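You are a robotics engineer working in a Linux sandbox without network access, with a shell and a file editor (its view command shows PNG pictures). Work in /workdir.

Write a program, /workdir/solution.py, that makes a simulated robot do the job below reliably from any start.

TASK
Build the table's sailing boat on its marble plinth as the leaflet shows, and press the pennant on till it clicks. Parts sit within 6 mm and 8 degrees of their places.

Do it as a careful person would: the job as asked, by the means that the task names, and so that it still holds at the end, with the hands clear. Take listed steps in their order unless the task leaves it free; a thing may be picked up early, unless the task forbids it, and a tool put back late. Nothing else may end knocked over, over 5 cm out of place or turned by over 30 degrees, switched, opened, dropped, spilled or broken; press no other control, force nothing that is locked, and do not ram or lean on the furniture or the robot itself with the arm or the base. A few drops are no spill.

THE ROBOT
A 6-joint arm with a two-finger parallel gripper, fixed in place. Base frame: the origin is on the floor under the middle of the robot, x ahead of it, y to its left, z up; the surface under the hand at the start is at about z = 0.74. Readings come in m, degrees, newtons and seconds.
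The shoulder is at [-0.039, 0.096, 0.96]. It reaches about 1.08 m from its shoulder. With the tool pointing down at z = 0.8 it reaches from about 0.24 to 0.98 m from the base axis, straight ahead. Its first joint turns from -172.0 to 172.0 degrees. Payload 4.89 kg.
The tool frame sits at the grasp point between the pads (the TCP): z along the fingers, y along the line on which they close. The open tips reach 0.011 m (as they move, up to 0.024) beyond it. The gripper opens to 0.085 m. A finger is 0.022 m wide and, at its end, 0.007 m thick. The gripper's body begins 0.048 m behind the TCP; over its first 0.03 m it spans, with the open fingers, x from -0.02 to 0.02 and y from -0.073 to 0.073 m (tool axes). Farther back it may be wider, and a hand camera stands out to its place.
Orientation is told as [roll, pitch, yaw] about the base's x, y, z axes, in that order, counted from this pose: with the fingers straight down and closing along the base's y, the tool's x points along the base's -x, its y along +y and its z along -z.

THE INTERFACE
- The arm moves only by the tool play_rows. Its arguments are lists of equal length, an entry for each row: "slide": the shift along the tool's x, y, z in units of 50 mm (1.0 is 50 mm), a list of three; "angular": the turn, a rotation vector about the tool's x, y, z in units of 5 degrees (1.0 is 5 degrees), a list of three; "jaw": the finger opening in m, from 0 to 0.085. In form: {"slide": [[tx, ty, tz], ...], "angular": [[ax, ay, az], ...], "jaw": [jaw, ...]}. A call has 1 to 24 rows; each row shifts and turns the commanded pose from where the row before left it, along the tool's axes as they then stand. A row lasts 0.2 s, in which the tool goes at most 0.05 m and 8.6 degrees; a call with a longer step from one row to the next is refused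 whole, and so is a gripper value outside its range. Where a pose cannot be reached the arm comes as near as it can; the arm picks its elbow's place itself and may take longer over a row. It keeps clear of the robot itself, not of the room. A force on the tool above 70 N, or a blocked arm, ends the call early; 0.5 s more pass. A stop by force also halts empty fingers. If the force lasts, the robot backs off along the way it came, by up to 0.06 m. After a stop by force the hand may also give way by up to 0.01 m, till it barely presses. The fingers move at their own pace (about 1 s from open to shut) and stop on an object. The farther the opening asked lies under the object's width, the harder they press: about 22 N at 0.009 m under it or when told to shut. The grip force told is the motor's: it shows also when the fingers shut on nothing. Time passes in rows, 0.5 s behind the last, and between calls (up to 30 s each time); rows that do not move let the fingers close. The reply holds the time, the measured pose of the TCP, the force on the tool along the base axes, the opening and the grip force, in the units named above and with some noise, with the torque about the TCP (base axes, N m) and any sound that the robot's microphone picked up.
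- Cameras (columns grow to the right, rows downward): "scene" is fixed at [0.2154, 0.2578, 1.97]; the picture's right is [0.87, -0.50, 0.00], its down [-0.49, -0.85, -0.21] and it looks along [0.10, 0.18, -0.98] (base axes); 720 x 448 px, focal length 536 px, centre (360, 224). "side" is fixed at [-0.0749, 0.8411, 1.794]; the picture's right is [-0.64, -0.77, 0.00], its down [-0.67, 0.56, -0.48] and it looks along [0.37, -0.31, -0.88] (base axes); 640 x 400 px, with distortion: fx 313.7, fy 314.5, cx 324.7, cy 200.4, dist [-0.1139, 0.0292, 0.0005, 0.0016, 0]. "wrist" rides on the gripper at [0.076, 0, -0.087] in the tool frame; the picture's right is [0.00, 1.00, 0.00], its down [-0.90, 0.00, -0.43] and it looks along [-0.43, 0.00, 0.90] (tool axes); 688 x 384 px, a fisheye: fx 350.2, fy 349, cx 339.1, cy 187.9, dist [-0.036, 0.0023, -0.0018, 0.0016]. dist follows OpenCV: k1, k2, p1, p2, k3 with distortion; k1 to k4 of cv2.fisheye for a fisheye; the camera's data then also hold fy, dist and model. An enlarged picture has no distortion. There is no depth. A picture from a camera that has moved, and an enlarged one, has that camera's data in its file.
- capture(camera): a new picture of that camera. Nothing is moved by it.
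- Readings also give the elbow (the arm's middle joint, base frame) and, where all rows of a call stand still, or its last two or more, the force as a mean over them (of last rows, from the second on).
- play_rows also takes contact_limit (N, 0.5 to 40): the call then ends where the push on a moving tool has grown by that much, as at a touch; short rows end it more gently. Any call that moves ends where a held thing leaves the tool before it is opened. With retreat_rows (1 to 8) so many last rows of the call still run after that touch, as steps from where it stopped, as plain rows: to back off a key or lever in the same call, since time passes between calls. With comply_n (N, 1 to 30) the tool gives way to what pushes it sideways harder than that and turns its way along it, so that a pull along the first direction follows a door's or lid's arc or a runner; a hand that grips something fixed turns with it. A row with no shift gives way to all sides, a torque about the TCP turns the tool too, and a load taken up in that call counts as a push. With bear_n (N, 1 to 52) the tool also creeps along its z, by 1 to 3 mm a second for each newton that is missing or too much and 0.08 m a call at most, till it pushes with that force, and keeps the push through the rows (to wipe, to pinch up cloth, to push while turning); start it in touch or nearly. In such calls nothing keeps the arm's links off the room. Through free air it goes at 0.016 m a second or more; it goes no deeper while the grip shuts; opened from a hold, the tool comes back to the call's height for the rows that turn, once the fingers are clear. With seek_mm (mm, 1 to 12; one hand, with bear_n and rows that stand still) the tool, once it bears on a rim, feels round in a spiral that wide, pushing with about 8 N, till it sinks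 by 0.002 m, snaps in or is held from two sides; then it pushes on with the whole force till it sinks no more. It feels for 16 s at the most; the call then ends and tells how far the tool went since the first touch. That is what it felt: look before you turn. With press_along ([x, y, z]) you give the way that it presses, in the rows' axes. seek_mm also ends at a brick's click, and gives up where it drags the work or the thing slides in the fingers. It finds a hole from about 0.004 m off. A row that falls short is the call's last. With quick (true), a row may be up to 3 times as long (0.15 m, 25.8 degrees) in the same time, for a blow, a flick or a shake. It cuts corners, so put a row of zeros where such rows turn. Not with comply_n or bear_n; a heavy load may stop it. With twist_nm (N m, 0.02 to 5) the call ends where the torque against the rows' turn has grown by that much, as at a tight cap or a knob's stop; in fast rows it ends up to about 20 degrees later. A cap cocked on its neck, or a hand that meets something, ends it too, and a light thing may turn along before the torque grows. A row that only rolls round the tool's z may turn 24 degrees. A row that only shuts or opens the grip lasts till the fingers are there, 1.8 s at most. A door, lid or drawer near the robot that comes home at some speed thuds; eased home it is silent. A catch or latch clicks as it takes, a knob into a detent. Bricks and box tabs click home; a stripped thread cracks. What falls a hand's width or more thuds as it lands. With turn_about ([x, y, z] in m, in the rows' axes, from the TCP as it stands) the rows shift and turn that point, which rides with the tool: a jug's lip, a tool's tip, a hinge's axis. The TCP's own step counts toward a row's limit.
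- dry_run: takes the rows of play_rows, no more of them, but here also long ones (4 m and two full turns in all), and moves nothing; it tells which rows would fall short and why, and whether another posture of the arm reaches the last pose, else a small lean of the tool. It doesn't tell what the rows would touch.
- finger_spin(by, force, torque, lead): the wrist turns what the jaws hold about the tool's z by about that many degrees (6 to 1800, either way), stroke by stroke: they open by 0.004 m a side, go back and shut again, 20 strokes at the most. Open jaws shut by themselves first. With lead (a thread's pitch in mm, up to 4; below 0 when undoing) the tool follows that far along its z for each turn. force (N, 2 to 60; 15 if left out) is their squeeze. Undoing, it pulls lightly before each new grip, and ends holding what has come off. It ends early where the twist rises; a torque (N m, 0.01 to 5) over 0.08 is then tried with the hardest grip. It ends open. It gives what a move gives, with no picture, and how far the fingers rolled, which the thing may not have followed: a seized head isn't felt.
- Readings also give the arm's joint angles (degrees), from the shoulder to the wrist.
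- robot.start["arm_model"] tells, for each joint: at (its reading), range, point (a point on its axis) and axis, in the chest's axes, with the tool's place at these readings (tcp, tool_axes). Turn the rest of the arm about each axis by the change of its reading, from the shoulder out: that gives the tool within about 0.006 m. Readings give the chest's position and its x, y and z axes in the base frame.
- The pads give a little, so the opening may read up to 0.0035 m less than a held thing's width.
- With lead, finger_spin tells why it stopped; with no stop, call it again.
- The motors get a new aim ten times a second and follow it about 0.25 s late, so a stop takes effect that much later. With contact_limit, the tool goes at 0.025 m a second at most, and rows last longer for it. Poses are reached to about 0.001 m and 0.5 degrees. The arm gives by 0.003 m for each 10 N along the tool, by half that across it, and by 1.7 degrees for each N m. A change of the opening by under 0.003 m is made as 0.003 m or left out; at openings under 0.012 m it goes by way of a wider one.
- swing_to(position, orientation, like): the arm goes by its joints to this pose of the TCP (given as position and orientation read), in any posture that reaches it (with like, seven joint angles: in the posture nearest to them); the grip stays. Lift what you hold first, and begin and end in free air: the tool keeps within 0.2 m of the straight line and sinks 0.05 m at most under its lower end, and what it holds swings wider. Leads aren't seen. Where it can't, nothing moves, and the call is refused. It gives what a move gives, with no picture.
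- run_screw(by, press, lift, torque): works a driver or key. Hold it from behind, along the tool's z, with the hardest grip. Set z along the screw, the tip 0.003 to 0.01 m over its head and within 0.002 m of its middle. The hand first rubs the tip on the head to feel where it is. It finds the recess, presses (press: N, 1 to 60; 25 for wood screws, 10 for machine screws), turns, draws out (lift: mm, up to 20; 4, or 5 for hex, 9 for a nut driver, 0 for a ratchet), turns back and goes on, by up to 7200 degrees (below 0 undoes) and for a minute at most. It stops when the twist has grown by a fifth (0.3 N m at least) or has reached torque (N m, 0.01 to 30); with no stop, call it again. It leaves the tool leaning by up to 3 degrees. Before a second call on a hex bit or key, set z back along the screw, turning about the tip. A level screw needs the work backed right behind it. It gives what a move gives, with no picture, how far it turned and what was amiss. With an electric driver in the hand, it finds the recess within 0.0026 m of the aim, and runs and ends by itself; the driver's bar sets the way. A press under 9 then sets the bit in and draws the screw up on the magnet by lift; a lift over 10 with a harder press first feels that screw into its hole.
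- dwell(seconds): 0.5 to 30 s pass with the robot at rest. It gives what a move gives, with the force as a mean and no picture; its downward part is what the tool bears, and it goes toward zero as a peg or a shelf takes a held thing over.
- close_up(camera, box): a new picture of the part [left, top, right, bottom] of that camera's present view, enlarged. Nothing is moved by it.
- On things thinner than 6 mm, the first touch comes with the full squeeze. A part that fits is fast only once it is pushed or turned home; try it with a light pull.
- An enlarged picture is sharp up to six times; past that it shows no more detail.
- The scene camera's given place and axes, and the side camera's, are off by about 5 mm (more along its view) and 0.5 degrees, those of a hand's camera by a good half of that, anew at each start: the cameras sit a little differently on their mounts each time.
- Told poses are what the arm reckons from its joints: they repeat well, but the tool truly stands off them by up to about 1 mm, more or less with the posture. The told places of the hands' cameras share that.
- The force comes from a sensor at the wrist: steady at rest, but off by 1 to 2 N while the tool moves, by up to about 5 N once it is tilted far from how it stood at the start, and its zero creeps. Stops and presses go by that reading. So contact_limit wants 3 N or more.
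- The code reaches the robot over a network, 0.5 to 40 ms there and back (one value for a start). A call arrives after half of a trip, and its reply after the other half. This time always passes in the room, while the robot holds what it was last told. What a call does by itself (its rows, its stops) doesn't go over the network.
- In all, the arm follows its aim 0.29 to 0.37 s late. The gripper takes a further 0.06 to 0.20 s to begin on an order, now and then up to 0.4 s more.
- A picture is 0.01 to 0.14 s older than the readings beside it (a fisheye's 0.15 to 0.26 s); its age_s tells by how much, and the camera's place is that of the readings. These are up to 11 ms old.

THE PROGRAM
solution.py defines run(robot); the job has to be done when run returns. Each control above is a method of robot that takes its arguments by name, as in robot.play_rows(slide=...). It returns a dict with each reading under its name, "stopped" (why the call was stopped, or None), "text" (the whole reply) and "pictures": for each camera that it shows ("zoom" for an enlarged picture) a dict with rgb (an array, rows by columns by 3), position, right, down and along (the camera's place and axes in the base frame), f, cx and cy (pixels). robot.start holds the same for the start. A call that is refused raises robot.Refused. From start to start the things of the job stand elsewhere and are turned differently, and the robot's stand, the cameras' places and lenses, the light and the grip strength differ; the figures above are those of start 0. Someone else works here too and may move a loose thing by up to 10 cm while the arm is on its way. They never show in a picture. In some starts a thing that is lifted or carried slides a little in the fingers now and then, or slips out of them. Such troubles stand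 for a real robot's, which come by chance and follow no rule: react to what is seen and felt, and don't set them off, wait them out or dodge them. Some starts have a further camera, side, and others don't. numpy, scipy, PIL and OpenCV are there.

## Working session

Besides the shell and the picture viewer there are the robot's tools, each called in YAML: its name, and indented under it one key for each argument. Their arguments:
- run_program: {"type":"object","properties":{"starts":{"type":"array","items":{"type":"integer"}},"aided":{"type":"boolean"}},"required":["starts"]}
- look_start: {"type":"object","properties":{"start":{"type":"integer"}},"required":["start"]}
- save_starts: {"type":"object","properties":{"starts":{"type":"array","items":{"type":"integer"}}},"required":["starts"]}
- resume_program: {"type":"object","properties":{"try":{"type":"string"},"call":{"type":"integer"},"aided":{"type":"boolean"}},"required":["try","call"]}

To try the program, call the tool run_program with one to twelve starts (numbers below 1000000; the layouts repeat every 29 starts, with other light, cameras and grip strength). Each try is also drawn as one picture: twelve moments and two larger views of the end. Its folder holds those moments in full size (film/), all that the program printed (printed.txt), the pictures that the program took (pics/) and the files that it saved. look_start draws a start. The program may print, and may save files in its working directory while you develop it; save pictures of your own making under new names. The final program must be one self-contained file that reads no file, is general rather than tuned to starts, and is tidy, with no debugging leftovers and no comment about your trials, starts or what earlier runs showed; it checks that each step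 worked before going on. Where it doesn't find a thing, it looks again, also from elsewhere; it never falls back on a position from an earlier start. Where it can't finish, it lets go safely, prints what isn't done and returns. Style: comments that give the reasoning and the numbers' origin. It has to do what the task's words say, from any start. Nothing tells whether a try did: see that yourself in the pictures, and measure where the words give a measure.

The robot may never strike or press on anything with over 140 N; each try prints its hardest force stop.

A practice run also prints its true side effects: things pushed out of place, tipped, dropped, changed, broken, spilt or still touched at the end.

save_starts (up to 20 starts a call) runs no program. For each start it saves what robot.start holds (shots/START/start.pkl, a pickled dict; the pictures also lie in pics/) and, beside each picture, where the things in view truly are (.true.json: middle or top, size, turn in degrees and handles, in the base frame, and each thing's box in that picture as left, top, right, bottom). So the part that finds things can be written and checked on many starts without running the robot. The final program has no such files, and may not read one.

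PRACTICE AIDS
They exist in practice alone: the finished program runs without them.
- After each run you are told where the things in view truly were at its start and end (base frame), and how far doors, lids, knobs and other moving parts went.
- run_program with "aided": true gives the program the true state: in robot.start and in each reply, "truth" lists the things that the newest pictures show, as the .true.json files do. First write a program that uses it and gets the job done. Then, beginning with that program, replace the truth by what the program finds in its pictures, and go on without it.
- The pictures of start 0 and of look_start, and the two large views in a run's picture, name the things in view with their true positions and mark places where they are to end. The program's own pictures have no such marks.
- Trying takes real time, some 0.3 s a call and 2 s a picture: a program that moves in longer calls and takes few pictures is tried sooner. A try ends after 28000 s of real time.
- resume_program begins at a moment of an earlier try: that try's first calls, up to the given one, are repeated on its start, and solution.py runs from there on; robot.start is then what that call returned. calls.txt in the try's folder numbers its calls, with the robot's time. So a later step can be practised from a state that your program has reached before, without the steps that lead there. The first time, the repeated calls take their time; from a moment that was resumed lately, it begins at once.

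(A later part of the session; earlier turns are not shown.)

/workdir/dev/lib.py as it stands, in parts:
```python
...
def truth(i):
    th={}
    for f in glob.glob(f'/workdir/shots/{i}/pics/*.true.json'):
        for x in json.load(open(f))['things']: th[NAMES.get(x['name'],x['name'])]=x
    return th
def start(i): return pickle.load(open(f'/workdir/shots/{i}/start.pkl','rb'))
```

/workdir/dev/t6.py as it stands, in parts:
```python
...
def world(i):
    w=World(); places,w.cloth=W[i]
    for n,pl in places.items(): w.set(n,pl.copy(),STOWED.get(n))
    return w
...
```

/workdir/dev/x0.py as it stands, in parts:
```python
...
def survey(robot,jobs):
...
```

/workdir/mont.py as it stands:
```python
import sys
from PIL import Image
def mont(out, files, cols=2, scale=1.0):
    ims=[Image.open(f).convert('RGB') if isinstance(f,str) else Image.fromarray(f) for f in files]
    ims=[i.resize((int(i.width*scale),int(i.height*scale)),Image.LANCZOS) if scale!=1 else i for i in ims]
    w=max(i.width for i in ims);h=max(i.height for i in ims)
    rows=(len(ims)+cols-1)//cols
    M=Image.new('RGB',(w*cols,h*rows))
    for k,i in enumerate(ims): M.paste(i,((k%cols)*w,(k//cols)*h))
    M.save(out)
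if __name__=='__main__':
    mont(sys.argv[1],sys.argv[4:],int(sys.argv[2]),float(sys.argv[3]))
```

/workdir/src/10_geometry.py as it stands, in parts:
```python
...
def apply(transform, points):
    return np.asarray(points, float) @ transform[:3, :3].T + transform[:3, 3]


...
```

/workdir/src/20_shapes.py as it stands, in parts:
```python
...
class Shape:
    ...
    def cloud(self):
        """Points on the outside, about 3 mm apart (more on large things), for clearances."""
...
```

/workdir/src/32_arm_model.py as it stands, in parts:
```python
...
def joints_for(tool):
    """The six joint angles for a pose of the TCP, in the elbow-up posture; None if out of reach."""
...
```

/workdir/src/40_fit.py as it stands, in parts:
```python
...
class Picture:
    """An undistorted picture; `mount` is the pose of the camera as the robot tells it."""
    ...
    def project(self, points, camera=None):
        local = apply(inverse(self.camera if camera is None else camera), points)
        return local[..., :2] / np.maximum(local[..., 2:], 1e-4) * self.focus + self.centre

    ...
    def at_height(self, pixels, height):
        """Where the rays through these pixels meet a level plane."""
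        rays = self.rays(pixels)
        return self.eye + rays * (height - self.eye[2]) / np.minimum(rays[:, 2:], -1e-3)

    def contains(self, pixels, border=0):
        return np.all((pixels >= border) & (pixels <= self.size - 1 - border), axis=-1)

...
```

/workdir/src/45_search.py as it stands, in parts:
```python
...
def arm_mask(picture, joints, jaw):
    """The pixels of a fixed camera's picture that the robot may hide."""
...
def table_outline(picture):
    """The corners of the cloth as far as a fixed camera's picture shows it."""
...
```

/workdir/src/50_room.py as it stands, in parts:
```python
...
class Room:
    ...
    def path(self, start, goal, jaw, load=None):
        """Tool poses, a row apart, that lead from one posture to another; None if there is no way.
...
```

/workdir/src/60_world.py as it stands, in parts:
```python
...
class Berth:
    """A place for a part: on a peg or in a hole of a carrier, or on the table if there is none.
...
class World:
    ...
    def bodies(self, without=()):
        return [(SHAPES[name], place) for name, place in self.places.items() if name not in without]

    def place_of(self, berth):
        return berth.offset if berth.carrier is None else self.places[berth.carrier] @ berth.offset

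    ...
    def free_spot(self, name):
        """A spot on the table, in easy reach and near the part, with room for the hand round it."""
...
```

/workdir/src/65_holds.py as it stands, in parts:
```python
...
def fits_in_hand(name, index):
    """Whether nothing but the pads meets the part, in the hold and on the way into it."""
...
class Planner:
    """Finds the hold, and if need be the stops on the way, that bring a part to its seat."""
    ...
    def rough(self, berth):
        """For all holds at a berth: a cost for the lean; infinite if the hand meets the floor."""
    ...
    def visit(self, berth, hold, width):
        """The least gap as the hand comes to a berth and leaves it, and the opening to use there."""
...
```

```bash
cd /workdir/dev && (timeout 550 python t6.py 3 4 5 6 7 8 9 10 11 > /tmp/a.txt 2>&1 & timeout 550 python t6.py 12 13 14 15 16 17 18 19 > /tmp/b.txt 2>&1; wait); cat /tmp/a.txt /tmp/b.txt | sed 's/np.float64//g' | grep -E "==|FAIL|None|wheel|rudder|Error|line" | cut -c1-150
```

```text
== start 3
  FAIL no hold brings the wheel to its place 12.1
  rudder   ->None           w  42 tcp[-13.  18.  18.] z[-0.   -0.64 -0.77] lean[45. 42.] gaps[31.1, 34.9] sight 0.00 rows 10 22 t 0.3 0.1
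  rudder   ->hull           w  12 tcp[-13.  -0.  27.] z[-0.  0. -1.] lean[15.  0.] gaps[40.0, 40.0] sight 0.50 rows 14 11 t 0.0 0.0
== start 4
  wheel    ->None           w  34 tcp[-24.   0.  24.] z[1. 0. 0.] lean[0. 0.] gaps[11.9, 40.0] sight 1.00 rows 22 19 t 7.3 0.1
  wheel    ->hull           w  34 tcp[-21.   0.  33.] z[ 0.64  0.   -0.77] lean[50. 40.] gaps[40.0, 22.1] sight 0.50 rows 9 44 t 0.0 0.2
  rudder   ->None           w  42 tcp[-13.  20.  15.] z[-0.   -0.77 -0.64] lean[35. 52.] gaps[38.9, 16.6] sight 0.50 rows 25 45 t 0.3 0.4
  rudder   ->hull           w  12 tcp[-13.  -0.  27.] z[-0.  0. -1.] lean[15.  0.] gaps[40.0, 22.9] sight 0.50 rows 43 48 t 0.0 0.5
== start 5
  wheel    ->fittings block w  34 tcp[-26.   0.  34.] z[ 0.87 -0.   -0.5 ] lean[30. 60.] gaps[3.8, 32.4] sight 0.50 rows 30 42 t 7.0 0.3
  wheel    ->hull           w  34 tcp[-8.  0. 31.] z[ 0.  0. -1.] lean[0. 0.] gaps[16.9, 19.6] sight 0.50 rows 30 23 t 0.2 0.1
  rudder   ->None           w  42 tcp[-13.  19.  14.] z[-0.   -0.87 -0.5 ] lean[25. 61.] gaps[40.0, (26.3)] sight 0.50 rows 28 42 t 1.3 0.1
  rudder   ->hull           w  12 tcp[-13.  -0.  27.] z[-0.  0. -1.] lean[15.  0.] gaps[40.0, 30.1] sight 0.50 rows 21 36 t 0.0 0.3
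== start 6
  wheel    ->None           w  34 tcp[-24.   0.  24.] z[1. 0. 0.] lean[0. 0.] gaps[34.6, (15.3)] sight 1.00 rows 14 15 t 5.6 0.0
  wheel    ->hull           w  34 tcp[-17.   0.  32.] z[ 0.5   0.   -0.87] lean[60. 30.] gaps[(32.9), 8.5] sight 0.50 rows 13 18 t 0.1 0.1
  rudder   ->None           w  42 tcp[-13.  18.  11.] z[-0. -1. -0.] lean[5. 5.] gaps[35.0, 40.0] sight 0.75 rows 31 16 t 0.5 0.1
  rudder   ->None           w  42 tcp[-13.  20.  15.] z[-0.   -0.77 -0.64] lean[35. 52.] gaps[40.0, 40.0] sight 0.50 rows 6 51 t 0.1 0.1
  rudder   ->hull           w  12 tcp[-13.  -0.  27.] z[-0.  0. -1.] lean[15.  0.] gaps[40.0, 40.0] sight 0.50 rows 20 39 t 0.0 0.2
== start 7
  wheel    ->hull           w  34 tcp[-23.   0.  31.] z[ 0.77 -0.   -0.64] lean[40. 50.] gaps[31.0, (10.3)] sight 0.50 rows 24 27 t 0.0 0.1
  rudder   ->None           w  42 tcp[-13.  18.  18.] z[-0.   -0.64 -0.77] lean[45. 42.] gaps[24.6, 35.3] sight 0.00 rows 37 32 t 1.3 0.3
  rudder   ->hull           w  12 tcp[-13.  -0.  27.] z[-0.  0. -1.] lean[15.  0.] gaps[40.0, 40.0] sight 0.50 rows 16 18 t 0.0 0.1
== start 8
  wheel    ->None           w  34 tcp[-24.   0.  24.] z[1. 0. 0.] lean[0. 0.] gaps[(32.3), 40.0] sight 1.00 rows 22 24 t 3.9 0.2
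  wheel    ->hull           w  34 tcp[-21.   0.  33.] z[ 0.64  0.   -0.77] lean[50. 40.] gaps[40.0, 22.1] sight 0.50 rows 11 43 t 0.0 0.2
  rudder   ->None           w  42 tcp[-13. -18.  11.] z[-0.  1. -0.] lean[5. 5.] gaps[16.1, 40.0] sight 0.75 rows 13 10 t 0.8 0.0
  rudder   ->None           w  42 tcp[-13. -18.  18.] z[-0.    0.64 -0.77] lean[45. 42.] gaps[40.0, 23.5] sight 0.00 rows 10 19 t 0.2 0.0
  rudder   ->hull           w  12 tcp[-13.  -0.  27.] z[-0.  0. -1.] lean[15.  0.] gaps[40.0, 40.0] sight 0.50 rows 17 35 t 0.0 0.1
== start 9
  wheel    ->hull           w  34 tcp[-22.   0.  36.] z[ 0.77 -0.   -0.64] lean[40. 50.] gaps[20.5, (8.9)] sight 0.50 rows 25 20 t 0.1 0.1
  rudder   ->None           w  42 tcp[-13.  20.  15.] z[-0.   -0.77 -0.64] lean[35. 52.] gaps[8.8, 40.0] sight 0.50 rows 39 37 t 0.3 0.7
  rudder   ->hull           w  12 tcp[-13.  -0.  27.] z[-0.  0. -1.] lean[15.  0.] gaps[40.0, 40.0] sight 0.50 rows 45 39 t 0.0 0.2
== start 10
  wheel    ->None           w  34 tcp[-24.   0.  21.] z[ 0.98 -0.    0.17] lean[10. 10.] gaps[(21.8), 40.0] sight 0.50 rows 11 32 t 4.9 0.2
  wheel    ->hull           w  34 tcp[-17.   0.  32.] z[ 0.5   0.   -0.87] lean[60. 30.] gaps[31.9, 8.4] sight 0.50 rows 29 21 t 0.1 0.1
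  rudder   ->None           w  42 tcp[-13.  20.  15.] z[-0.   -0.77 -0.64] lean[35. 52.] gaps[23.6, 25.6] sight 0.50 rows 14 30 t 0.2 0.1
  rudder   ->hull           w  12 tcp[-13.  -0.  27.] z[-0.  0. -1.] lean[15.  0.] gaps[40.0, 40.0] sight 0.50 rows 18 12 t 0.0 0.0
== start 11
  wheel    ->None           w  34 tcp[-24.   0.  24.] z[1. 0. 0.] lean[0. 0.] gaps[17.6, 40.0] sight 1.00 rows 20 17 t 5.0 0.1
  wheel    ->hull           w  34 tcp[-21.   0.  33.] z[ 0.64  0.   -0.77] lean[50. 40.] gaps[40.0, 11.0] sight 0.50 rows 9 21 t 0.0 0.0
  rudder   ->hull           w  42 tcp[-13.  -1.  26.] z[-0.   -0.17 -0.98] lean[18. 10.] gaps[11.3, 21.2] sight 0.50 rows 21 20 t 0.3 0.1
== start 12
  wheel    ->sail block     w  34 tcp[-23.   0.  31.] z[ 0.77 -0.   -0.64] lean[40. 50.] gaps[40.0, (20.6)] sight 0.50 rows 31 21 t 5.8 0.1
  wheel    ->hull           w  34 tcp[-8.  0. 31.] z[ 0.  0. -1.] lean[0. 0.] gaps[11.2, 19.6] sight 0.50 rows 27 19 t 0.4 0.2
  rudder   ->None           w  42 tcp[-13. -20.  15.] z[-0.    0.77 -0.64] lean[35. 52.] gaps[40.0, 39.3] sight 0.50 rows 17 17 t 0.2 0.1
  rudder   ->hull           w  12 tcp[-13.  -0.  27.] z[-0.  0. -1.] lean[15.  0.] gaps[40.0, 18.7] sight 0.50 rows 16 39 t 0.0 0.2
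== start 13
  FAIL no hold brings the wheel to its place 11.3
  rudder   ->None           w  42 tcp[-13.  20.  15.] z[-0.   -0.77 -0.64] lean[35. 52.] gaps[(10.7), 40.0] sight 0.50 rows 27 24 t 0.3 0.2
  rudder   ->hull           w  12 tcp[-13.  -0.  27.] z[-0.  0. -1.] lean[15.  0.] gaps[40.0, 40.0] sight 0.50 rows 46 36 t 0.0 0.3
== start 14
  wheel    ->hull           w  34 tcp[-21.   0.  33.] z[ 0.64  0.   -0.77] lean[50. 40.] gaps[40.0, 22.1] sight 0.50 rows 17 20 t 0.0 0.1
  rudder   ->None           w  42 tcp[-13.  20.  15.] z[-0.   -0.77 -0.64] lean[35. 52.] gaps[12.8, 40.0] sight 0.50 rows 37 22 t 0.2 0.2
  rudder   ->hull           w  12 tcp[-13.  -0.  27.] z[-0.  0. -1.] lean[15.  0.] gaps[40.0, 40.0] sight 0.50 rows 41 36 t 0.0 0.2
== start 15
  wheel    ->hull           w  34 tcp[-21.   0.  40.] z[ 0.77 -0.   -0.64] lean[40. 50.] gaps[40.0, 6.8] sight 0.50 rows 13 33 t 0.1 0.1
  rudder   ->None           w  42 tcp[-13.  20.  15.] z[-0.   -0.77 -0.64] lean[35. 52.] gaps[21.7, (24.3)] sight 0.50 rows 39 32 t 0.2 0.2
  rudder   ->hull           w  12 tcp[-13.  -0.  27.] z[-0.  0. -1.] lean[15.  0.] gaps[40.0, 36.3] sight 0.50 rows 18 24 t 0.0 0.1
== start 16
  wheel    ->hull           w  34 tcp[-21.   0.  33.] z[ 0.64  0.   -0.77] lean[50. 40.] gaps[11.3, 22.1] sight 0.50 rows 14 28 t 0.0 0.1
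  rudder   ->None           w  42 tcp[-13.  16.  21.] z[ 0.   -0.5  -0.87] lean[55. 33.] gaps[3.2, 40.0] sight 0.75 rows 29 34 t 0.3 0.2
  rudder   ->hull           w  12 tcp[-13.  -0.  27.] z[-0.  0. -1.] lean[15.  0.] gaps[40.0, 40.0] sight 0.50 rows 13 35 t 0.0 0.1
== start 17
  wheel    ->None           w  34 tcp[-24.   0.  24.] z[1. 0. 0.] lean[0. 0.] gaps[(18.9), 40.0] sight 1.00 rows 23 20 t 4.8 0.1
  wheel    ->fittings block w  34 tcp[-21.   0.  33.] z[ 0.64  0.   -0.77] lean[50. 40.] gaps[(14.6), 38.7] sight 0.50 rows 9 40 t 2.8 0.1
  wheel    ->hull           w  34 tcp[-8.  0. 31.] z[ 0.  0. -1.] lean[0. 0.] gaps[15.5, 19.6] sight 0.50 rows 10 15 t 0.1 0.1
  rudder   ->None           w  42 tcp[-13.  20.  15.] z[-0.   -0.77 -0.64] lean[35. 52.] gaps[35.3, (15.4)] sight 0.50 rows 23 26 t 0.3 0.1
  rudder   ->hull           w  12 tcp[ 0. -0. 27.] z[-0.  0. -1.] lean[15.  0.] gaps[40.0, 24.6] sight 0.50 rows 43 44 t 0.0 0.2
== start 18
  wheel    ->hull           w  34 tcp[-21.   0.  33.] z[ 0.64  0.   -0.77] lean[50. 40.] gaps[32.3, 15.8] sight 0.50 rows 17 24 t 0.0 0.1
  rudder   ->None           w  42 tcp[-13.  18.  18.] z[-0.   -0.64 -0.77] lean[45. 42.] gaps[40.0, 29.2] sight 0.00 rows 23 19 t 2.1 0.1
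  rudder   ->hull           w  12 tcp[-13.  -0.  27.] z[-0.  0. -1.] lean[15.  0.] gaps[40.0, 40.0] sight 0.50 rows 14 12 t 0.0 0.0
== start 19
  wheel    ->hull           w  34 tcp[-21.   0.  33.] z[ 0.64  0.   -0.77] lean[50. 40.] gaps[40.0, 22.1] sight 0.50 rows 46 25 t 0.0 0.2
  rudder   ->None           w  42 tcp[-13.  20.  15.] z[-0.   -0.77 -0.64] lean[35. 52.] gaps[40.0, 19.7] sight 0.50 rows 19 26 t 0.2 0.1
  rudder   ->hull           w  12 tcp[-13.  -0.  27.] z[-0.  0. -1.] lean[15.  0.] gaps[40.0, 39.5] sight 0.50 rows 18 14 t 0.0 0.1
```

```bash
cd /workdir/dev && cat > /tmp/d.py <<'EOF'
import sys; sys.path.insert(0,'/workdir/dev')
from t6 import *
for i in (13,3):
    w=world(i); name='wheel'
    for n in ('hull','cabin','lifebuoy'): w.set(n,w.place_of(STEPS[n][0]),STEPS[n][0])
    src=Berth(None,w.places[name]); P=Planner(w,name)
    print(w.places[name], truth(i)['wheel'])
    r=P.rough(src); ok=np.flatnonzero(np.isfinite(r)); print(len(ok))
    ok=[k for k in ok if fits_in_hand(name,k)]; print(len(ok))
    res=[(P.visit(src,P.tools[k],P.widths[k])[0],k) for k in ok]; res.sort(reverse=True)
    for g,k in res[:8]: print(round(g*1000,1),P.widths[k],P.tools[k][:3,2],(w.places[name]@P.tools[k])[:3,2:].T, joints_for(w.places[name]@P.tools[k]))
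    print(w.free_spot(name))
EOF
python /tmp/d.py; cd ..; python mont.py v/a.png 2 1 shots/13/pics/*scene.png shots/3/pics/*scene.png
```

```text
[[ 0.    -0.259  0.966  0.789]
 [ 0.     0.966  0.259  0.564]
 [-1.     0.     0.     0.746]
 [ 0.     0.     0.     1.   ]] {'name': 'steering wheel', 'centre': [0.797, 0.566, 0.748], 'size': [0.016, 0.032, 0.062], 'yaw': 14.0, 'tilt': 90, 'foot_top_z': [0.74, 0.756], 'box': [183, 146, 199, 174]}
310
310
1.3 0.034 [0.985 0.    0.174] [[ 0.168  0.045 -0.985]
 [ 0.815  0.571  0.776]] [ 29.624  76.198  23.208 109.088  92.513  14.411]
1.3 0.034 [ 0.985 -0.     0.174] [[ 0.168  0.045 -0.985]
 [ 0.815  0.571  0.776]] [  29.624   76.198   23.208  109.088   92.513 -165.589]
0.3 0.034 [ 0.985 -0.     0.174] [[ 0.168  0.045 -0.985]
 [ 0.802  0.568  0.771]] [  29.844   72.827   30.829  113.328   92.55  -165.372]
0.3 0.034 [0.985 0.    0.174] [[ 0.168  0.045 -0.985]
 [ 0.802  0.568  0.771]] [ 29.844  72.827  30.829 113.328  92.55   14.628]
-0.0 0.034 [ 0.985 -0.     0.174] [[ 0.168  0.045 -0.985]
 [ 0.815  0.571  0.774]] [  29.619   76.418   23.044  109.145   92.512 -165.594]
-0.0 0.034 [0.985 0.    0.174] [[ 0.168  0.045 -0.985]
 [ 0.815  0.571  0.774]] [ 29.619  76.418  23.044 109.145  92.512  14.406]
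-0.6 0.034 [ 0.985 -0.     0.174] [[ 0.168  0.045 -0.985]
 [ 0.812  0.571  0.775]] [  29.672   75.335   25.068  110.084   92.521 -165.541]
-0.6 0.034 [0.985 0.    0.174] [[ 0.168  0.045 -0.985]
 [ 0.812  0.571  0.775]] [ 29.672  75.335  25.068 110.084  92.521  14.459]
[0.491 0.291 0.74 ]
[[ 0.    -0.921  0.391  0.17 ]
 [ 0.     0.391  0.921  0.53 ]
 [-1.     0.     0.     0.746]
 [ 0.     0.     0.     1.   ]] {'name': 'steering wheel', 'centre': [0.174, 0.539, 0.771], 'size': [0.016, 0.032, 0.062], 'yaw': 67.0, 'tilt': 13, 'foot_top_z': [0.737, 0.805], 'box': [264, 241, 277, 251]}
310
310
-2.0 0.034 [ 0.866  0.    -0.5  ] [[-0.195 -0.46  -0.866]
 [ 0.18   0.552  0.768]] [64.589 41.646 88.019 99.688 91.205 -2.088]
-2.0 0.034 [ 0.866  0.    -0.5  ] [[-0.195 -0.46  -0.866]
 [ 0.18   0.554  0.771]] [64.597 41.56  87.531 99.113 91.201 -2.082]
-2.0 0.034 [ 0.866  0.    -0.5  ] [[-0.195 -0.46  -0.866]
 [ 0.181  0.555  0.774]] [64.602 41.499 87.161 98.682 91.199 -2.077]
-2.0 0.034 [ 0.866  0.    -0.5  ] [[-0.195 -0.46  -0.866]
 [ 0.181  0.556  0.776]] [64.605 41.459 86.913 98.394 91.197 -2.074]
-2.0 0.034 [ 0.866  0.    -0.5  ] [[-0.195 -0.46  -0.866]
 [ 0.186  0.566  0.767]] [64.644 43.38  84.829 98.23  91.178 -2.04 ]
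-2.0 0.034 [ 0.866  0.    -0.5  ] [[-0.195 -0.46  -0.866]
 [ 0.186  0.567  0.769]] [64.648 43.342 84.58  97.944 91.176 -2.038]
-2.0 0.034 [ 0.866  0.    -0.5  ] [[-0.195 -0.46  -0.866]
 [ 0.181  0.556  0.77 ]] [64.606 41.962 87.038 99.021 91.197 -2.074]
-2.0 0.034 [ 0.866  0.    -0.5  ] [[-0.195 -0.46  -0.866]
 [ 0.182  0.558  0.772]] [64.611 41.901 86.668 98.59  91.194 -2.069]
[0.304 0.459 0.74 ]
```

View /workdir/v/a.png

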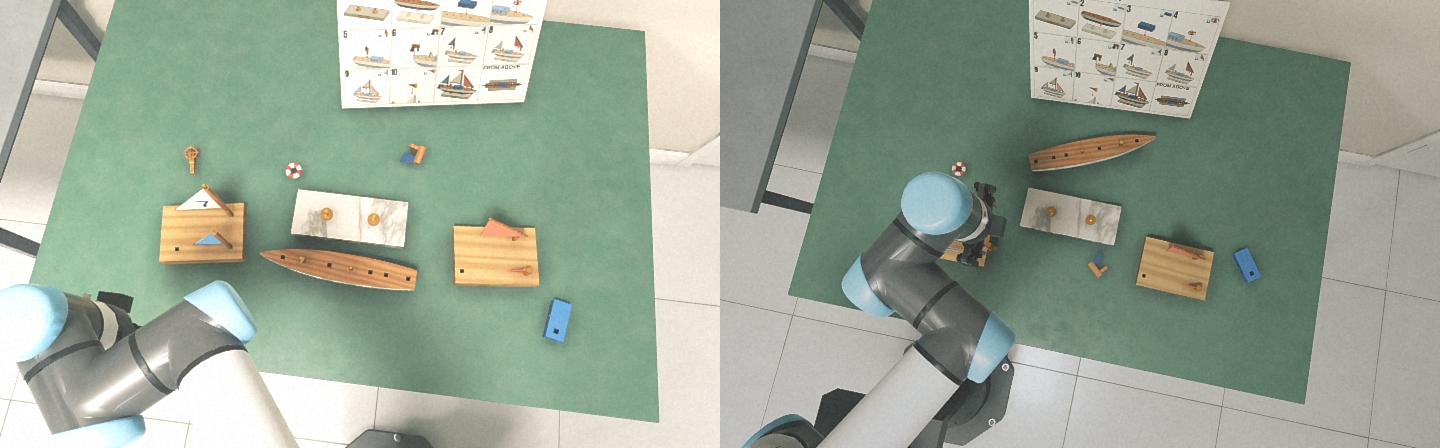

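```bash
cd /workdir && grep -n -A22 "def snap\|def zoom\|close_up" dev/x0.py | head -70; python - <<'EOF'
import pickle,numpy as np
S=pickle.load(open('runs/004_start0/survey.pkl','rb'))
for s in S[:6]:
    p=s['pic']; print(s['name'],s['view'],{k:(v if k!='rgb' else v.shape) for k,v in p.items() if k in('rgb','f','cx','cy','fy','age_s','model')})
s=pickle.load(open('shots/5/start.pkl','rb'))
print(s.keys()); print({k:v for k,v in s['pictures']['wrist'].items() if k!='rgb'}); print({k:v for k,v in s['pictures']['scene'].items() if k!='rgb'})
for i in range(20):
    s=pickle.load(open(f'shots/{i}/start.pkl','rb')); w=s['pictures']['wrist']; c=s['pictures']['scene']
    print(i,w['f'],w['cx'],w['cy'],w['rgb'].shape,w.get('dist'),'|',c['f'],c['rgb'].shape,c.get('dist'),list(s['pictures']))
EOF
```

```text
65:    def zoom(s,P,size):
66-        C=s.T@CAM; p=C[:3,:3].T@(np.array(P)-C[:3,3]); th=np.arctan2(np.hypot(p[0],p[1]),p[2]); r=350*th*(1-.036*th*th)/max(1e-9,np.hypot(p[0],p[1]))
67-        u,v=339+p[0]*r,188+p[1]*r; h=max(32,350*size/2/np.linalg.norm(p)); w=h*688/384
68:        s.r2=s.robot.close_up(camera='wrist',box=[float(max(0,u-w)),float(max(0,v-h)),float(min(688,u+w)),float(min(384,v+h))]); s.n+=1
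69-        return s.r2['pictures']['zoom']
70-def view(P,dist,az,tilt):
71-    "camera looks at P, heading az, tilt from vertical"
72-    az,tilt=np.radians([az,tilt]); h=np.array([np.cos(az),np.sin(az),0]); al=np.sin(tilt)*h-np.array([0,0,np.cos(tilt)])
73-    ri=np.array([-h[1],h[0],0]); C=np.eye(4);C[:3,0]=ri;C[:3,2]=al;C[:3,1]=np.cross(al,ri);C[:3,3]=np.array(P)-dist*al
74-    return C@np.linalg.inv(CAM)
75-def clear(T,truth,m=.012):
76-    pts=[(x,y,z) for x in(-.011,.011) for y in(-.06,-.042,.042,.06) for z in np.arange(-.05,.015,.01)]
77-    pts+=[(x,y,z) for x in(-.04,0,.04) for y in np.arange(-.075,.08,.015) for z in (-.05,-.08,-.12,-.16,-.2,-.25)]
78-    pts+=[(x,y,z) for x in(.05,.075,.1) for y in(-.03,0,.03) for z in (-.07,-.1,-.13)]
79-    P=np.array(pts)@T[:3,:3].T+T[:3,3]
80-    if P[:,2].min()<.74+m: return False
81-    for t in truth:
82-        R=Rot.from_euler('z',t['yaw'],degrees=True).as_matrix(); h=np.array(t['size'])/2
83-        if t['tilt']>20: h=np.array([.04,.04,.01])
84-        d=np.maximum(np.abs((P-t['centre'])@R)-h,0)
85-        if np.linalg.norm(d,axis=1).min()<m: return False
86-    return True
87-def survey(robot,jobs):
88-    a=A(robot); tr={t['name']:t for t in robot.start['truth']}; out=[]
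89-    for name,off,size,views in jobs:
90-        t=tr[name]; P=np.array(t['centre'])+Rot.from_euler('z',t['yaw'],degrees=True).apply(off)Traceback (most recent call last):
  File "<stdin>", line 4, in <module>
KeyError: 'pic'
```

```bash
cd /workdir && python - <<'EOF'
import pickle,numpy as np
S=pickle.load(open('runs/004_start0/survey.pkl','rb'))
print(type(S),S[0].keys())
for p in S[:8]:
    print(p['name'],p['view'],{k:(v if k!='rgb' else v.shape) for k,v in p.items() if k in('rgb','f','cx','cy','fy','age_s','model')})
E=pickle.load(open('runs/006_start0/exp.pkl','rb'))
for p in E[:5]: print({k:(v if k!='rgb' else v.shape) for k,v in p.items() if k in('rgb','f','cx','cy','fy','age_s','model','name')})
s=pickle.load(open('shots/5/start.pkl','rb'))
print(s.keys()); print({k:v for k,v in s['pictures']['wrist'].items() if k!='rgb'}); print({k:v for k,v in s['pictures']['scene'].items() if k!='rgb'})
for i in range(20):
    s=pickle.load(open(f'shots/{i}/start.pkl','rb')); w=s['pictures']['wrist']; c=s['pictures']['scene']
    print(i,w['f'],w['cx'],w['cy'],w['rgb'].shape,w.get('dist'),'|',c['f'],c['rgb'].shape,c.get('dist'),list(s['pictures']))
EOF
grep -n -B2 -A14 "def snap\|close_up" dev/exp1.py | head -60
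```

```text
<class 'tuple'> dict_keys(['boat hull', 'blue cabin', 'red lifebuoy', 'steering wheel', 'boat rudder', 'blue mizzen sail', 'orange jib sail', 'white main sail', 'red pennant', 'sail block', 'marble plinth'])
66-        C=s.T@CAM; p=C[:3,:3].T@(np.array(P)-C[:3,3]); th=np.arctan2(np.hypot(p[0],p[1]),p[2]); r=350*th*(1-.036*th*th)/max(1e-9,np.hypot(p[0],p[1]))
67-        u,v=339+p[0]*r,188+p[1]*r; h=max(32,350*size/2/np.linalg.norm(p)); w=h*688/384
68:        s.r2=s.robot.close_up(camera='wrist',box=[float(max(0,u-w)),float(max(0,v-h)),float(min(688,u+w)),float(min(384,v+h))]); s.n+=1
69-        return s.r2['pictures']['zoom']
70-def view(P,dist,az,tilt):
71-    "camera looks at P, heading az, tilt from vertical"
72-    az,tilt=np.radians([az,tilt]); h=np.array([np.cos(az),np.sin(az),0]); al=np.sin(tilt)*h-np.array([0,0,np.cos(tilt)])
73-    ri=np.array([-h[1],h[0],0]); C=np.eye(4);C[:3,0]=ri;C[:3,2]=al;C[:3,1]=np.cross(al,ri);C[:3,3]=np.array(P)-dist*al
74-    return C@np.linalg.inv(CAM)
75-def clear(T,truth,m=.012):
76-    pts=[(x,y,z) for x in(-.011,.011) for y in(-.06,-.042,.042,.06) for z in np.arange(-.05,.015,.01)]
77-    pts+=[(x,y,z) for x in(-.04,0,.04) for y in np.arange(-.075,.08,.015) for z in (-.05,-.08,-.12,-.16,-.2,-.25)]
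78-    pts+=[(x,y,z) for x in(.05,.075,.1) for y in(-.03,0,.03) for z in (-.07,-.1,-.13)]
79-    P=np.array(pts)@T[:3,:3].T+T[:3,3]
80-    if P[:,2].min()<.74+m: return False
81-    for t in truth:
82-        R=Rot.from_euler('z',t['yaw'],degrees=True).as_matrix(); h=np.array(t['size'])/2
--
217-def jaw(a,w):
218-    a.jaw=w/1000; a.r=a.robot.play_rows(slide=[[0,0,0]],angular=[[0,0,0]],jaw=[a.jaw])
219:def snap(a,out,name,P,size):
220-    out.append(dict(name=name,pic=a.zoom(P,size),T=a.T,jaw=a.r['grip_width']*1000,truth=a.r2['truth']))
221-def far(a,out,name,P,cam='side'):
222-    p=a.robot.start['pictures'][cam]; d=np.array(P)-p['position']; u=p['cx']+p['f']*(d@p['right'])/(d@p['along']); v=p['cy']+p['f']*(d@p['down'])/(d@p['along'])
223:    r=a.robot.close_up(camera=cam,box=clipbox(p,u,v,60,38)); out.append(dict(name=name,pic=r['pictures']['zoom'],T=a.T,jaw=a.r['grip_width']*1000,truth=r['truth']))
224-def job(a,out,name,G,w,goal,hover,lift,look,size,short=0):
225-    best=None
226-    T=X[name]@G; print(name,np.round(ik(T)),np.round(ik(goal@G)))
227-    jaw(a,min(85,w+20)); a.go(T@pose([0,0,-.03]),1.08); a.line(T,step=.01); settle(a,T); brief(a,'at')
228-    jaw(a,0); brief(a,'shut'); snap(a,out,name,apply(X[name],look),size)
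229-    a.line(shifted(T,UP*lift),step=.008); brief(a,'lifted'); snap(a,out,name,apply(a.T@inverse(G),look),size)
230-    H=shifted(goal@G,UP*hover); a.go(H,1.1); settle(a,H); brief(a,'hover'); snap(a,out,name,apply(a.T@inverse(G),look),size); far(a,out,name,apply(a.T@inverse(G),look))
231-    a.line(shifted(goal@G,UP*(short-.002)),step=.003,contact_limit=25 if name=='pennant' else 5); brief(a,'down'); print('  height',(a.T@inverse(G))[2,3]-goal[2,3]); print(a.r['text'][-200:] if name=='pennant' else '')
232-    snap(a,out,name,apply(a.T@inverse(G),look),size)
233-    jaw(a,min(85,w+14)); a.line(a.T@pose([0,0,-.05]),step=.01); brief(a,'free'); snap(a,out,name,apply(goal,look),size)
234-    print([t for t in a.r2['truth'] if name in t['name']]); pickle.dump((None,out),open('exp.pkl','wb'))
235-def run(robot):
236-    a=A(robot); out=[]
237-    T=pose([.5,.5,1.12],np.array([[-.707,0,.707],[.707,0,.707],[0,1,0]]))
--
243-        p=robot.start['pictures'][cam]; d=(a.T@[0,0,-.08,1])[:3]-p['position']; u=p['cx']+p['f']*(d@p['right'])/(d@p['along']); v=p['cy']+p['f']*(d@p['down'])/(d@p['along'])
244-        k=1.8 if cam=='scene' else 1
245:        out.append(dict(name='hand',T=a.T,pic=robot.close_up(camera=cam,box=clipbox(p,u,v,80*k,50*k))['pictures']['zoom']))
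246-    a.joint(view([.45,.3,.8],.35,45,25))
247-    B=X['plinth']@pose([0,0,.076]); dn=(0,0,-1); at=lambda x:B@pose([x/1000,0,0])
248-    job(a,out,'hull',grasp((-10,0,-6),(0,1,0),dn,58,16),58,B,.022,.04,(-.04,0,0),.13)
249-    job(a,out,'cabin',grasp((-23,0,10),(0,-1,0),dn,36,7),36,at(16),.016,.03,(-.023,0,.01),.06)
250-    job(a,out,'buoy',grasp((0,0,5.25),(0,1,0),dn,36,3.8),36,at(70),.02,.03,(0,0,0),.04)
251-    job(a,out,'wheel',grasp((-8,0,24),(0,1,0),(1,0,-1),32,6),32,at(-68),.027,.05,(0,0,.005),.05)
252-    job(a,out,'rudder',grasp((-13,3,9.5),(-1,0,0),(0,-.82,-.57),42,1.8),42,at(-145),.027,.05,(-.015,0,-.003),.05,.0035)
253-    job(a,out,'mizzen',grasp((0,0,100),(-.259,-.966,0),(-.42*.966,.42*.259,-.907),11,14),11,at(-100)@pose([0,0,.0008]),.027,.04,(-.01,0,.01),.07)
254-    job(a,out,'jib',grasp((-22,0,48),(0,-1,0),(-.25,0,-1),4,12),4,at(112)@pose([0,0,.0015]),.029,.04,(0,0,0),.06)
255-    job(a,out,'main',grasp((0,0,159),(-.259,-.966,0),dn,11,12),11,at(16)@pose([0,0,-.0014]),.047,.04,(-.01,0,.03),.09)
256-    job(a,out,'pennant',grasp((0,0,11),(0,-1,0),dn,15,8),15,at(16)@pose([0,0,.165]),.02,.03,(0,0,0),.04)
257-
258-def clipbox(p,u,v,w,h):
259-    H,W=p['rgb'].shape[:2]; u=np.clip(u,w,W-w); v=np.clip(v,h,H-h); return [float(x) for x in(u-w,v-h,u+w,v+h)]Traceback (most recent call last):
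  File "<stdin>", line 5, in <module>
KeyError: 'name'
```

```bash
cd /workdir && python - <<'EOF'
import pickle,numpy as np
S=pickle.load(open('runs/004_start0/survey.pkl','rb'))[1]
for p in S[:4]:
    print(p['name'],p['view'],{k:(v if k!='rgb' else v.shape) for k,v in p['pic'].items() if k in('rgb','f','cx','cy','fy','age_s','model')})
E=pickle.load(open('runs/006_start0/exp.pkl','rb'))[1]
for p in E[10:22]: print(p['name'],{k:(v if k!='rgb' else v.shape) for k,v in p['pic'].items() if k in('rgb','f','cx','cy','fy','age_s','model','name')})
s=pickle.load(open('shots/5/start.pkl','rb'))
print(s.keys()); print({k:v for k,v in s['pictures']['wrist'].items() if k!='rgb'}); print({k:v for k,v in s['pictures']['scene'].items() if k!='rgb'})
for i in range(0,20,3):
    s=pickle.load(open(f'shots/{i}/start.pkl','rb')); w=s['pictures']['wrist']; c=s['pictures']['scene']
    print(i,w['f'],w['cx'],w['cy'],w['rgb'].shape,w.get('dist'),'|',c['f'],c['rgb'].shape,c.get('dist'),list(s['pictures']))
print([(k,p['name'],p['view']) for k,p in enumerate(S) if 'plinth' in p['name']])
EOF
```

```text
steering wheel (0.16, 90, 0) {'f': 1187.3, 'cx': 342.0, 'cy': 346.2, 'age_s': 0.211, 'rgb': (688, 688, 3)}
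steering wheel (0.16, 0, 0) {'f': 1183.6, 'cx': 351.0, 'cy': 344.1, 'age_s': 0.221, 'rgb': (688, 688, 3)}
steering wheel (0.15, 0, 45) {'f': 1099.9, 'cx': 344.4, 'cy': 347.3, 'age_s': 0.227, 'rgb': (688, 688, 3)}
steering wheel (0.15, 90, 45) {'f': 1099.2, 'cx': 339.7, 'cy': 339.9, 'age_s': 0.227, 'rgb': (688, 688, 3)}
cabin {'f': 700.6, 'cx': 344.1, 'cy': 178.9, 'age_s': 0.226, 'rgb': (688, 688, 3)}
cabin {'f': 1626.2, 'cx': 330.9, 'cy': 348.9, 'age_s': 0.021, 'rgb': (397, 640, 3)}
cabin {'f': 700.6, 'cx': 344.1, 'cy': 178.9, 'age_s': 0.207, 'rgb': (688, 688, 3)}
cabin {'f': 1110.3, 'cx': 354.0, 'cy': 364.7, 'age_s': 0.207, 'rgb': (688, 688, 3)}
buoy {'f': 1209.7, 'cx': 345.2, 'cy': 135.5, 'age_s': 0.211, 'rgb': (688, 688, 3)}
buoy {'f': 1206.9, 'cx': 344.4, 'cy': 134.7, 'age_s': 0.22, 'rgb': (688, 688, 3)}
buoy {'f': 1206.9, 'cx': 344.4, 'cy': 134.7, 'age_s': 0.208, 'rgb': (688, 688, 3)}
buoy {'f': 1618.5, 'cx': 319.2, 'cy': 431.4, 'age_s': 0.013, 'rgb': (397, 640, 3)}
buoy {'f': 1206.9, 'cx': 344.4, 'cy': 134.7, 'age_s': 0.229, 'rgb': (688, 688, 3)}
buoy {'f': 1811.7, 'cx': 334.1, 'cy': 409.0, 'age_s': 0.207, 'rgb': (688, 688, 3)}
wheel {'f': 1011.1, 'cx': 344.1, 'cy': 270.3, 'age_s': 0.22, 'rgb': (688, 688, 3)}
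wheel {'f': 1013.1, 'cx': 344.3, 'cy': 269.4, 'age_s': 0.207, 'rgb': (688, 688, 3)}
dict_keys(['stopped', 'text', 'time', 'position', 'orientation', 'contact_force', 'wrist_torque', 'grip_width', 'grip_force', 'joint angles', 'elbow', 'chest position', 'chest axes', 'pictures', 'arm_model'])
{'position': array([0.4813, 0.0624, 1.09  ]), 'right': array([3.e-04, 1.e+00, 4.e-04]), 'down': array([ 9.023e-01, -5.000e-04,  4.311e-01]), 'along': array([ 4.311e-01,  2.000e-04, -9.023e-01]), 'f': 350.2, 'cx': 339.1, 'cy': 187.9, 'fy': 349.0, 'dist': array([-0.036 ,  0.0023, -0.0018,  0.0016]), 'model': 'fisheye', 'age_s': 0.196}
{'position': array([0.3257, 0.2671, 1.8386]), 'right': array([ 0.6134, -0.7898,  0.    ]), 'down': array([-0.7839, -0.6088, -0.1216]), 'along': array([ 0.096 ,  0.0746, -0.9926]), 'f': 475.9, 'cx': 360.0, 'cy': 224.0, 'age_s': 0.11}
0 350.2 339.1 187.9 (384, 688, 3) [-0.036   0.0023 -0.0018  0.0016] | 535.7 (448, 720, 3) None ['scene', 'wrist', 'side']
3 350.2 339.1 187.9 (384, 688, 3) [-0.036   0.0023 -0.0018  0.0016] | 429.4 (448, 720, 3) None ['scene', 'wrist', 'side']
6 350.2 339.1 187.9 (384, 688, 3) [-0.036   0.0023 -0.0018  0.0016] | 435.5 (448, 720, 3) None ['scene', 'wrist', 'side']
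9 350.2 339.1 187.9 (384, 688, 3) [-0.036   0.0023 -0.0018  0.0016] | 532.9 (448, 720, 3) None ['scene', 'wrist', 'side']
12 350.2 339.1 187.9 (384, 688, 3) [-0.036   0.0023 -0.0018  0.0016] | 387.7 (448, 720, 3) None ['scene', 'wrist', 'side']
15 350.2 339.1 187.9 (384, 688, 3) [-0.036   0.0023 -0.0018  0.0016] | 461.7 (448, 720, 3) None ['scene', 'wrist', 'side']
18 350.2 339.1 187.9 (384, 688, 3) [-0.036   0.0023 -0.0018  0.0016] | 444.3 (448, 720, 3) None ['scene', 'wrist', 'side']
[(26, 'marble plinth', (0.2, 90, 0)), (27, 'marble plinth', (0.2, 0, 0)), (28, 'marble plinth', (0.2, 180, 0)), (29, 'marble plinth', (0.2, 90, 45)), (30, 'marble plinth', (0.16, 90, 60)), (31, 'marble plinth', (0.16, 90, 60))]
```

```bash
cd /workdir && python - <<'EOF'
import pickle,numpy as np
from mont import mont
S=pickle.load(open('runs/004_start0/survey.pkl','rb'))[1]
E=pickle.load(open('runs/006_start0/exp.pkl','rb'))[1]
print([(k,p['name'],p['pic']['f'],p['pic']['cy']) for k,p in enumerate(E)])
print([(k,S[k]['pic']['f']) for k in range(26,32)])
mont('v/a.png',[E[k]['pic']['rgb'] for k in (4,10,)]+[S[k]['pic']['rgb'] for k in (26,27,29,30)],3,.7)
EOF
```

```text
[(0, 'hand', 1333.3, 374.8), (1, 'hand', 1200.2, 506.0), (2, 'hull', 160.4, 343.9), (3, 'hull', 160.4, 343.9), (4, 'hull', 160.4, 343.9), (5, 'hull', 1628.2, 305.9), (6, 'hull', 160.4, 343.9), (7, 'hull', 303.5, 412.4), (8, 'cabin', 698.7, 178.6), (9, 'cabin', 700.6, 178.9), (10, 'cabin', 700.6, 178.9), (11, 'cabin', 1626.2, 348.9), (12, 'cabin', 700.6, 178.9), (13, 'cabin', 1110.3, 364.7), (14, 'buoy', 1209.7, 135.5), (15, 'buoy', 1206.9, 134.7), (16, 'buoy', 1206.9, 134.7), (17, 'buoy', 1618.5, 431.4), (18, 'buoy', 1206.9, 134.7), (19, 'buoy', 1811.7, 409.0), (20, 'wheel', 1011.1, 270.3), (21, 'wheel', 1013.1, 269.4),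 (22, 'wheel', 1013.1, 269.4), (23, 'wheel', 1628.2, 280.1), (24, 'wheel', 1013.1, 269.4), (25, 'wheel', 1472.2, 639.5), (26, 'rudder', 1008.5, 136.4), (27, 'rudder', 1008.5, 134.4), (28, 'rudder', 1008.5, 134.4), (29, 'rudder', 1628.2, 202.6), (30, 'rudder', 1008.5, 134.4), (31, 'rudder', 2034.3, 86.6), (32, 'mizzen', 929.9, 541.0), (33, 'mizzen', 933.3, 539.9), (34, 'mizzen', 933.3, 539.9), (35, 'mizzen', 1630.2, 229.7), (36, 'mizzen', 933.3, 539.9), (37, 'mizzen', 1189.2, 644.3), (38, 'jib', 846.1, 475.6), (39, 'jib', 844.2, 477.7), (40, 'jib', 844.2, 477.7), (41, 'jib', 1610.8, 484.7), (42, 'jib', 844.2, 477.7), (43, 'jib', 1131.5, 605.9), (44, 'main', 967.9, 427.8), (45, 'main', 966.7, 430.2), (46, 'main', 966.7, 430.2), (47, 'main', 1620.4, 405.7), (48, 'main', 966.7, 430.2), (49, 'main', 1154.4, 518.7), (50, 'pennant', 1236.9, 150.4), (51, 'pennant', 1234.9, 146.1), (52, 'pennant', 1234.9, 146.1), (53, 'pennant', 1605.0, 519.7), (54, 'pennant', 1234.9, 146.1), (55, 'pennant', 1670.2, 354.7)]
[(26, 438.5), (27, 439.5), (28, 438.2), (29, 435.9), (30, 1499.5), (31, 1496.5)]
```

View /workdir/v/a.png

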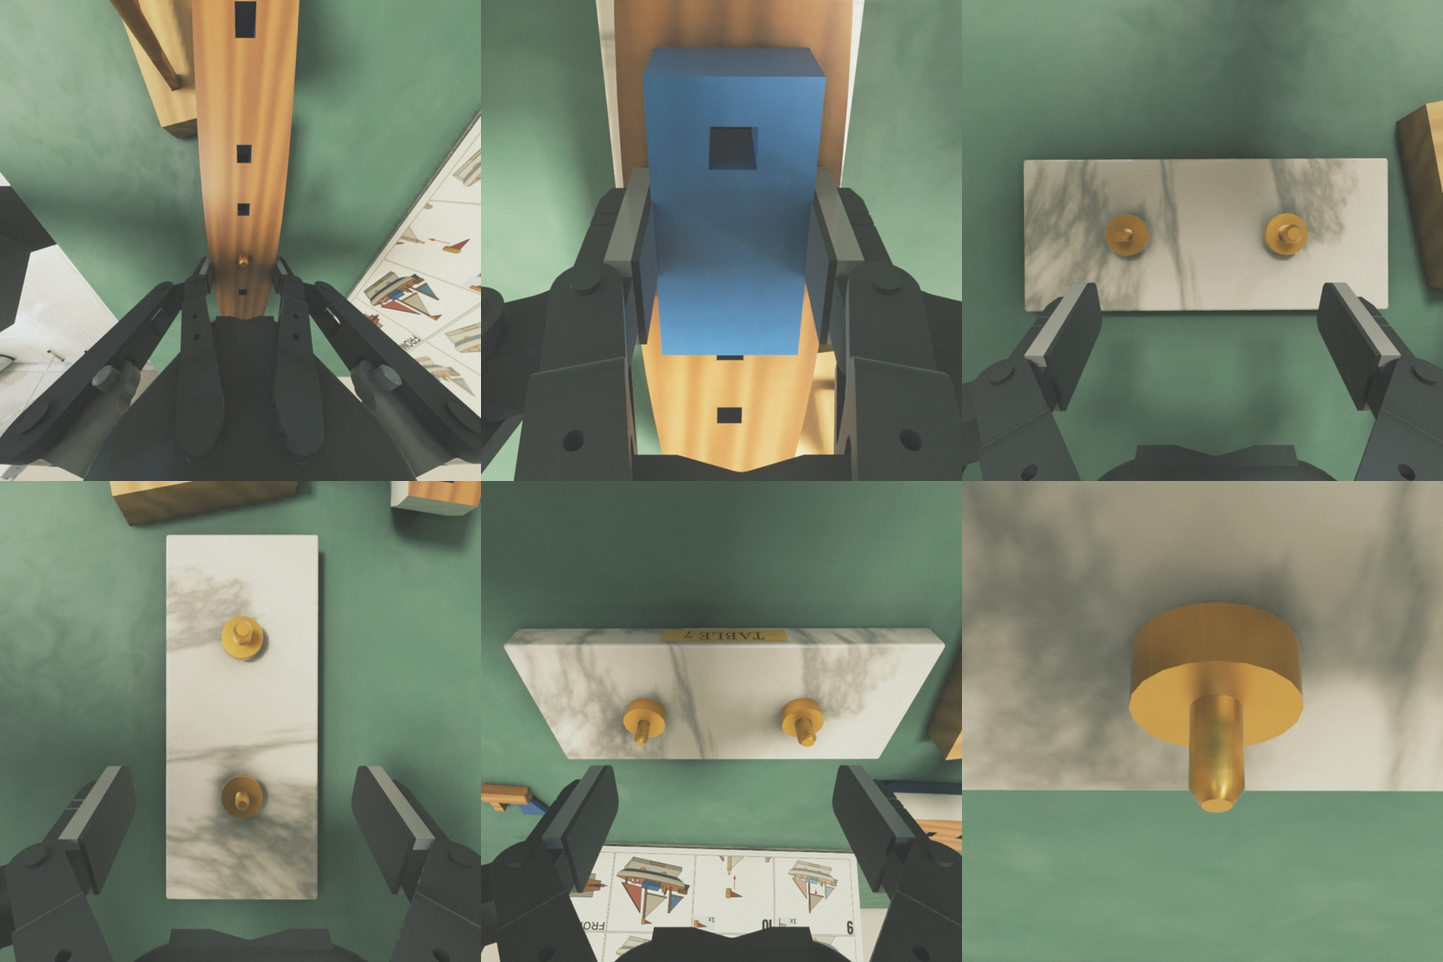

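```bash
cd /workdir/dev && cat > /tmp/d.py <<'EOF'
import sys; sys.path.insert(0,'/workdir/dev')
from t6 import *
ims=[]
for i in range(20):
    s=start(i); w=world(i); p=Picture(s['pictures']['scene']); p.hidden=arm_mask(p,np.delete(s['joint angles'],2),.085)
    tb=p.at_height(table_outline(p),TABLE)[:,:2].astype(np.float32); m=cv2.moments(tb); c=np.array([m['m10'],m['m01']])/m['m00']-SHOULDER[:2]
    b=np.degrees(np.arctan2(c[1],c[0])); pl=w.places['plinth'][:2,3]-SHOULDER[:2]
    pts=np.vstack([apply(x,sh.cloud[::10]) for sh,x in w.bodies()]); px=p.project(pts); px=px[p.contains(px)].astype(int)
    out=[]
    for off in (-110,-95,-80,-65,35,50,65,80):
        mk=arm_mask(p,[b+off,-22,111,89,90,0],.085)
        d=cv2.distanceTransform((~mk).astype(np.uint8),cv2.DIST_L2,3)[px[:,1],px[:,0]].min()*(p.eye[2]-TABLE)/p.focus
        out.append(int(d*1000))
    print(i,round(b),round(np.degrees(np.arctan2(pl[1],pl[0]))),round(s['joint angles'][0]),out)
EOF
python /tmp/d.py
```

```text
0 48 49 46 [245, 279, 202, 76, 218, 332, 399, 399]
1 43 44 43 [663788492967700375849326895910182977536, 663788492967700375849326895910182977536, 371, 206, 663788492967700375849326895910182977536, 663788492967700375849326895910182977536, 663788492967700375849326895910182977536, 663788492967700375849326895910182977536]
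2 53 54 0 [175, 173, 181, 206, 261, 261, 261, 261]
3 69 66 62 [360, 339, 330, 335, 380, 380, 380, 380]
4 53 53 17 [386, 371, 362, 351, 386, 386, 386, 386]
5 51 49 -8 [240, 220, 163, 39, 315, 315, 315, 315]
6 -25 -29 -36 [282, 250, 229, 226, 340, 340, 340, 340]
7 52 49 17 [359, 360, 372, 211, 409, 409, 409, 409]
8 54 59 49 [282, 282, 282, 258, 282, 282, 282, 282]
9 47 49 18 [204, 205, 227, 71, 338, 474, 711725846431421237182171556670563418112, 711725846431421237182171556670563418112]
10 44 49 55 [276, 268, 249, 96, 322, 337, 337, 337]
11 79 74 11 [409, 380, 362, 368, 422, 422, 422, 422]
12 41 40 -24 [371, 361, 356, 251, 370, 433, 433, 433]
13 12 17 42 [704724805719762269124115611224954109952, 311, 222, 47, 704724805719762269124115611224954109952, 704724805719762269124115611224954109952, 704724805719762269124115611224954109952, 704724805719762269124115611224954109952]
14 60 57 -12 [313, 313, 326, 108, 403, 403, 403, 403]
15 67 71 78 [296, 318, 216, 87, 403, 403, 403, 403]
16 -30 -32 -64 [279, 282, 277, 114, 378, 388, 388, 388]
17 51 53 40 [394, 405, 430, 204, 387, 474, 474, 474]
18 51 53 35 [877626695955638553978313592364836323328, 360, 370, 392, 506, 877626695955638553978313592364836323328, 877626695955638553978313592364836323328, 877626695955638553978313592364836323328]
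19 55 54 54 [236, 235, 172, 64, 316, 333, 333, 333]
```

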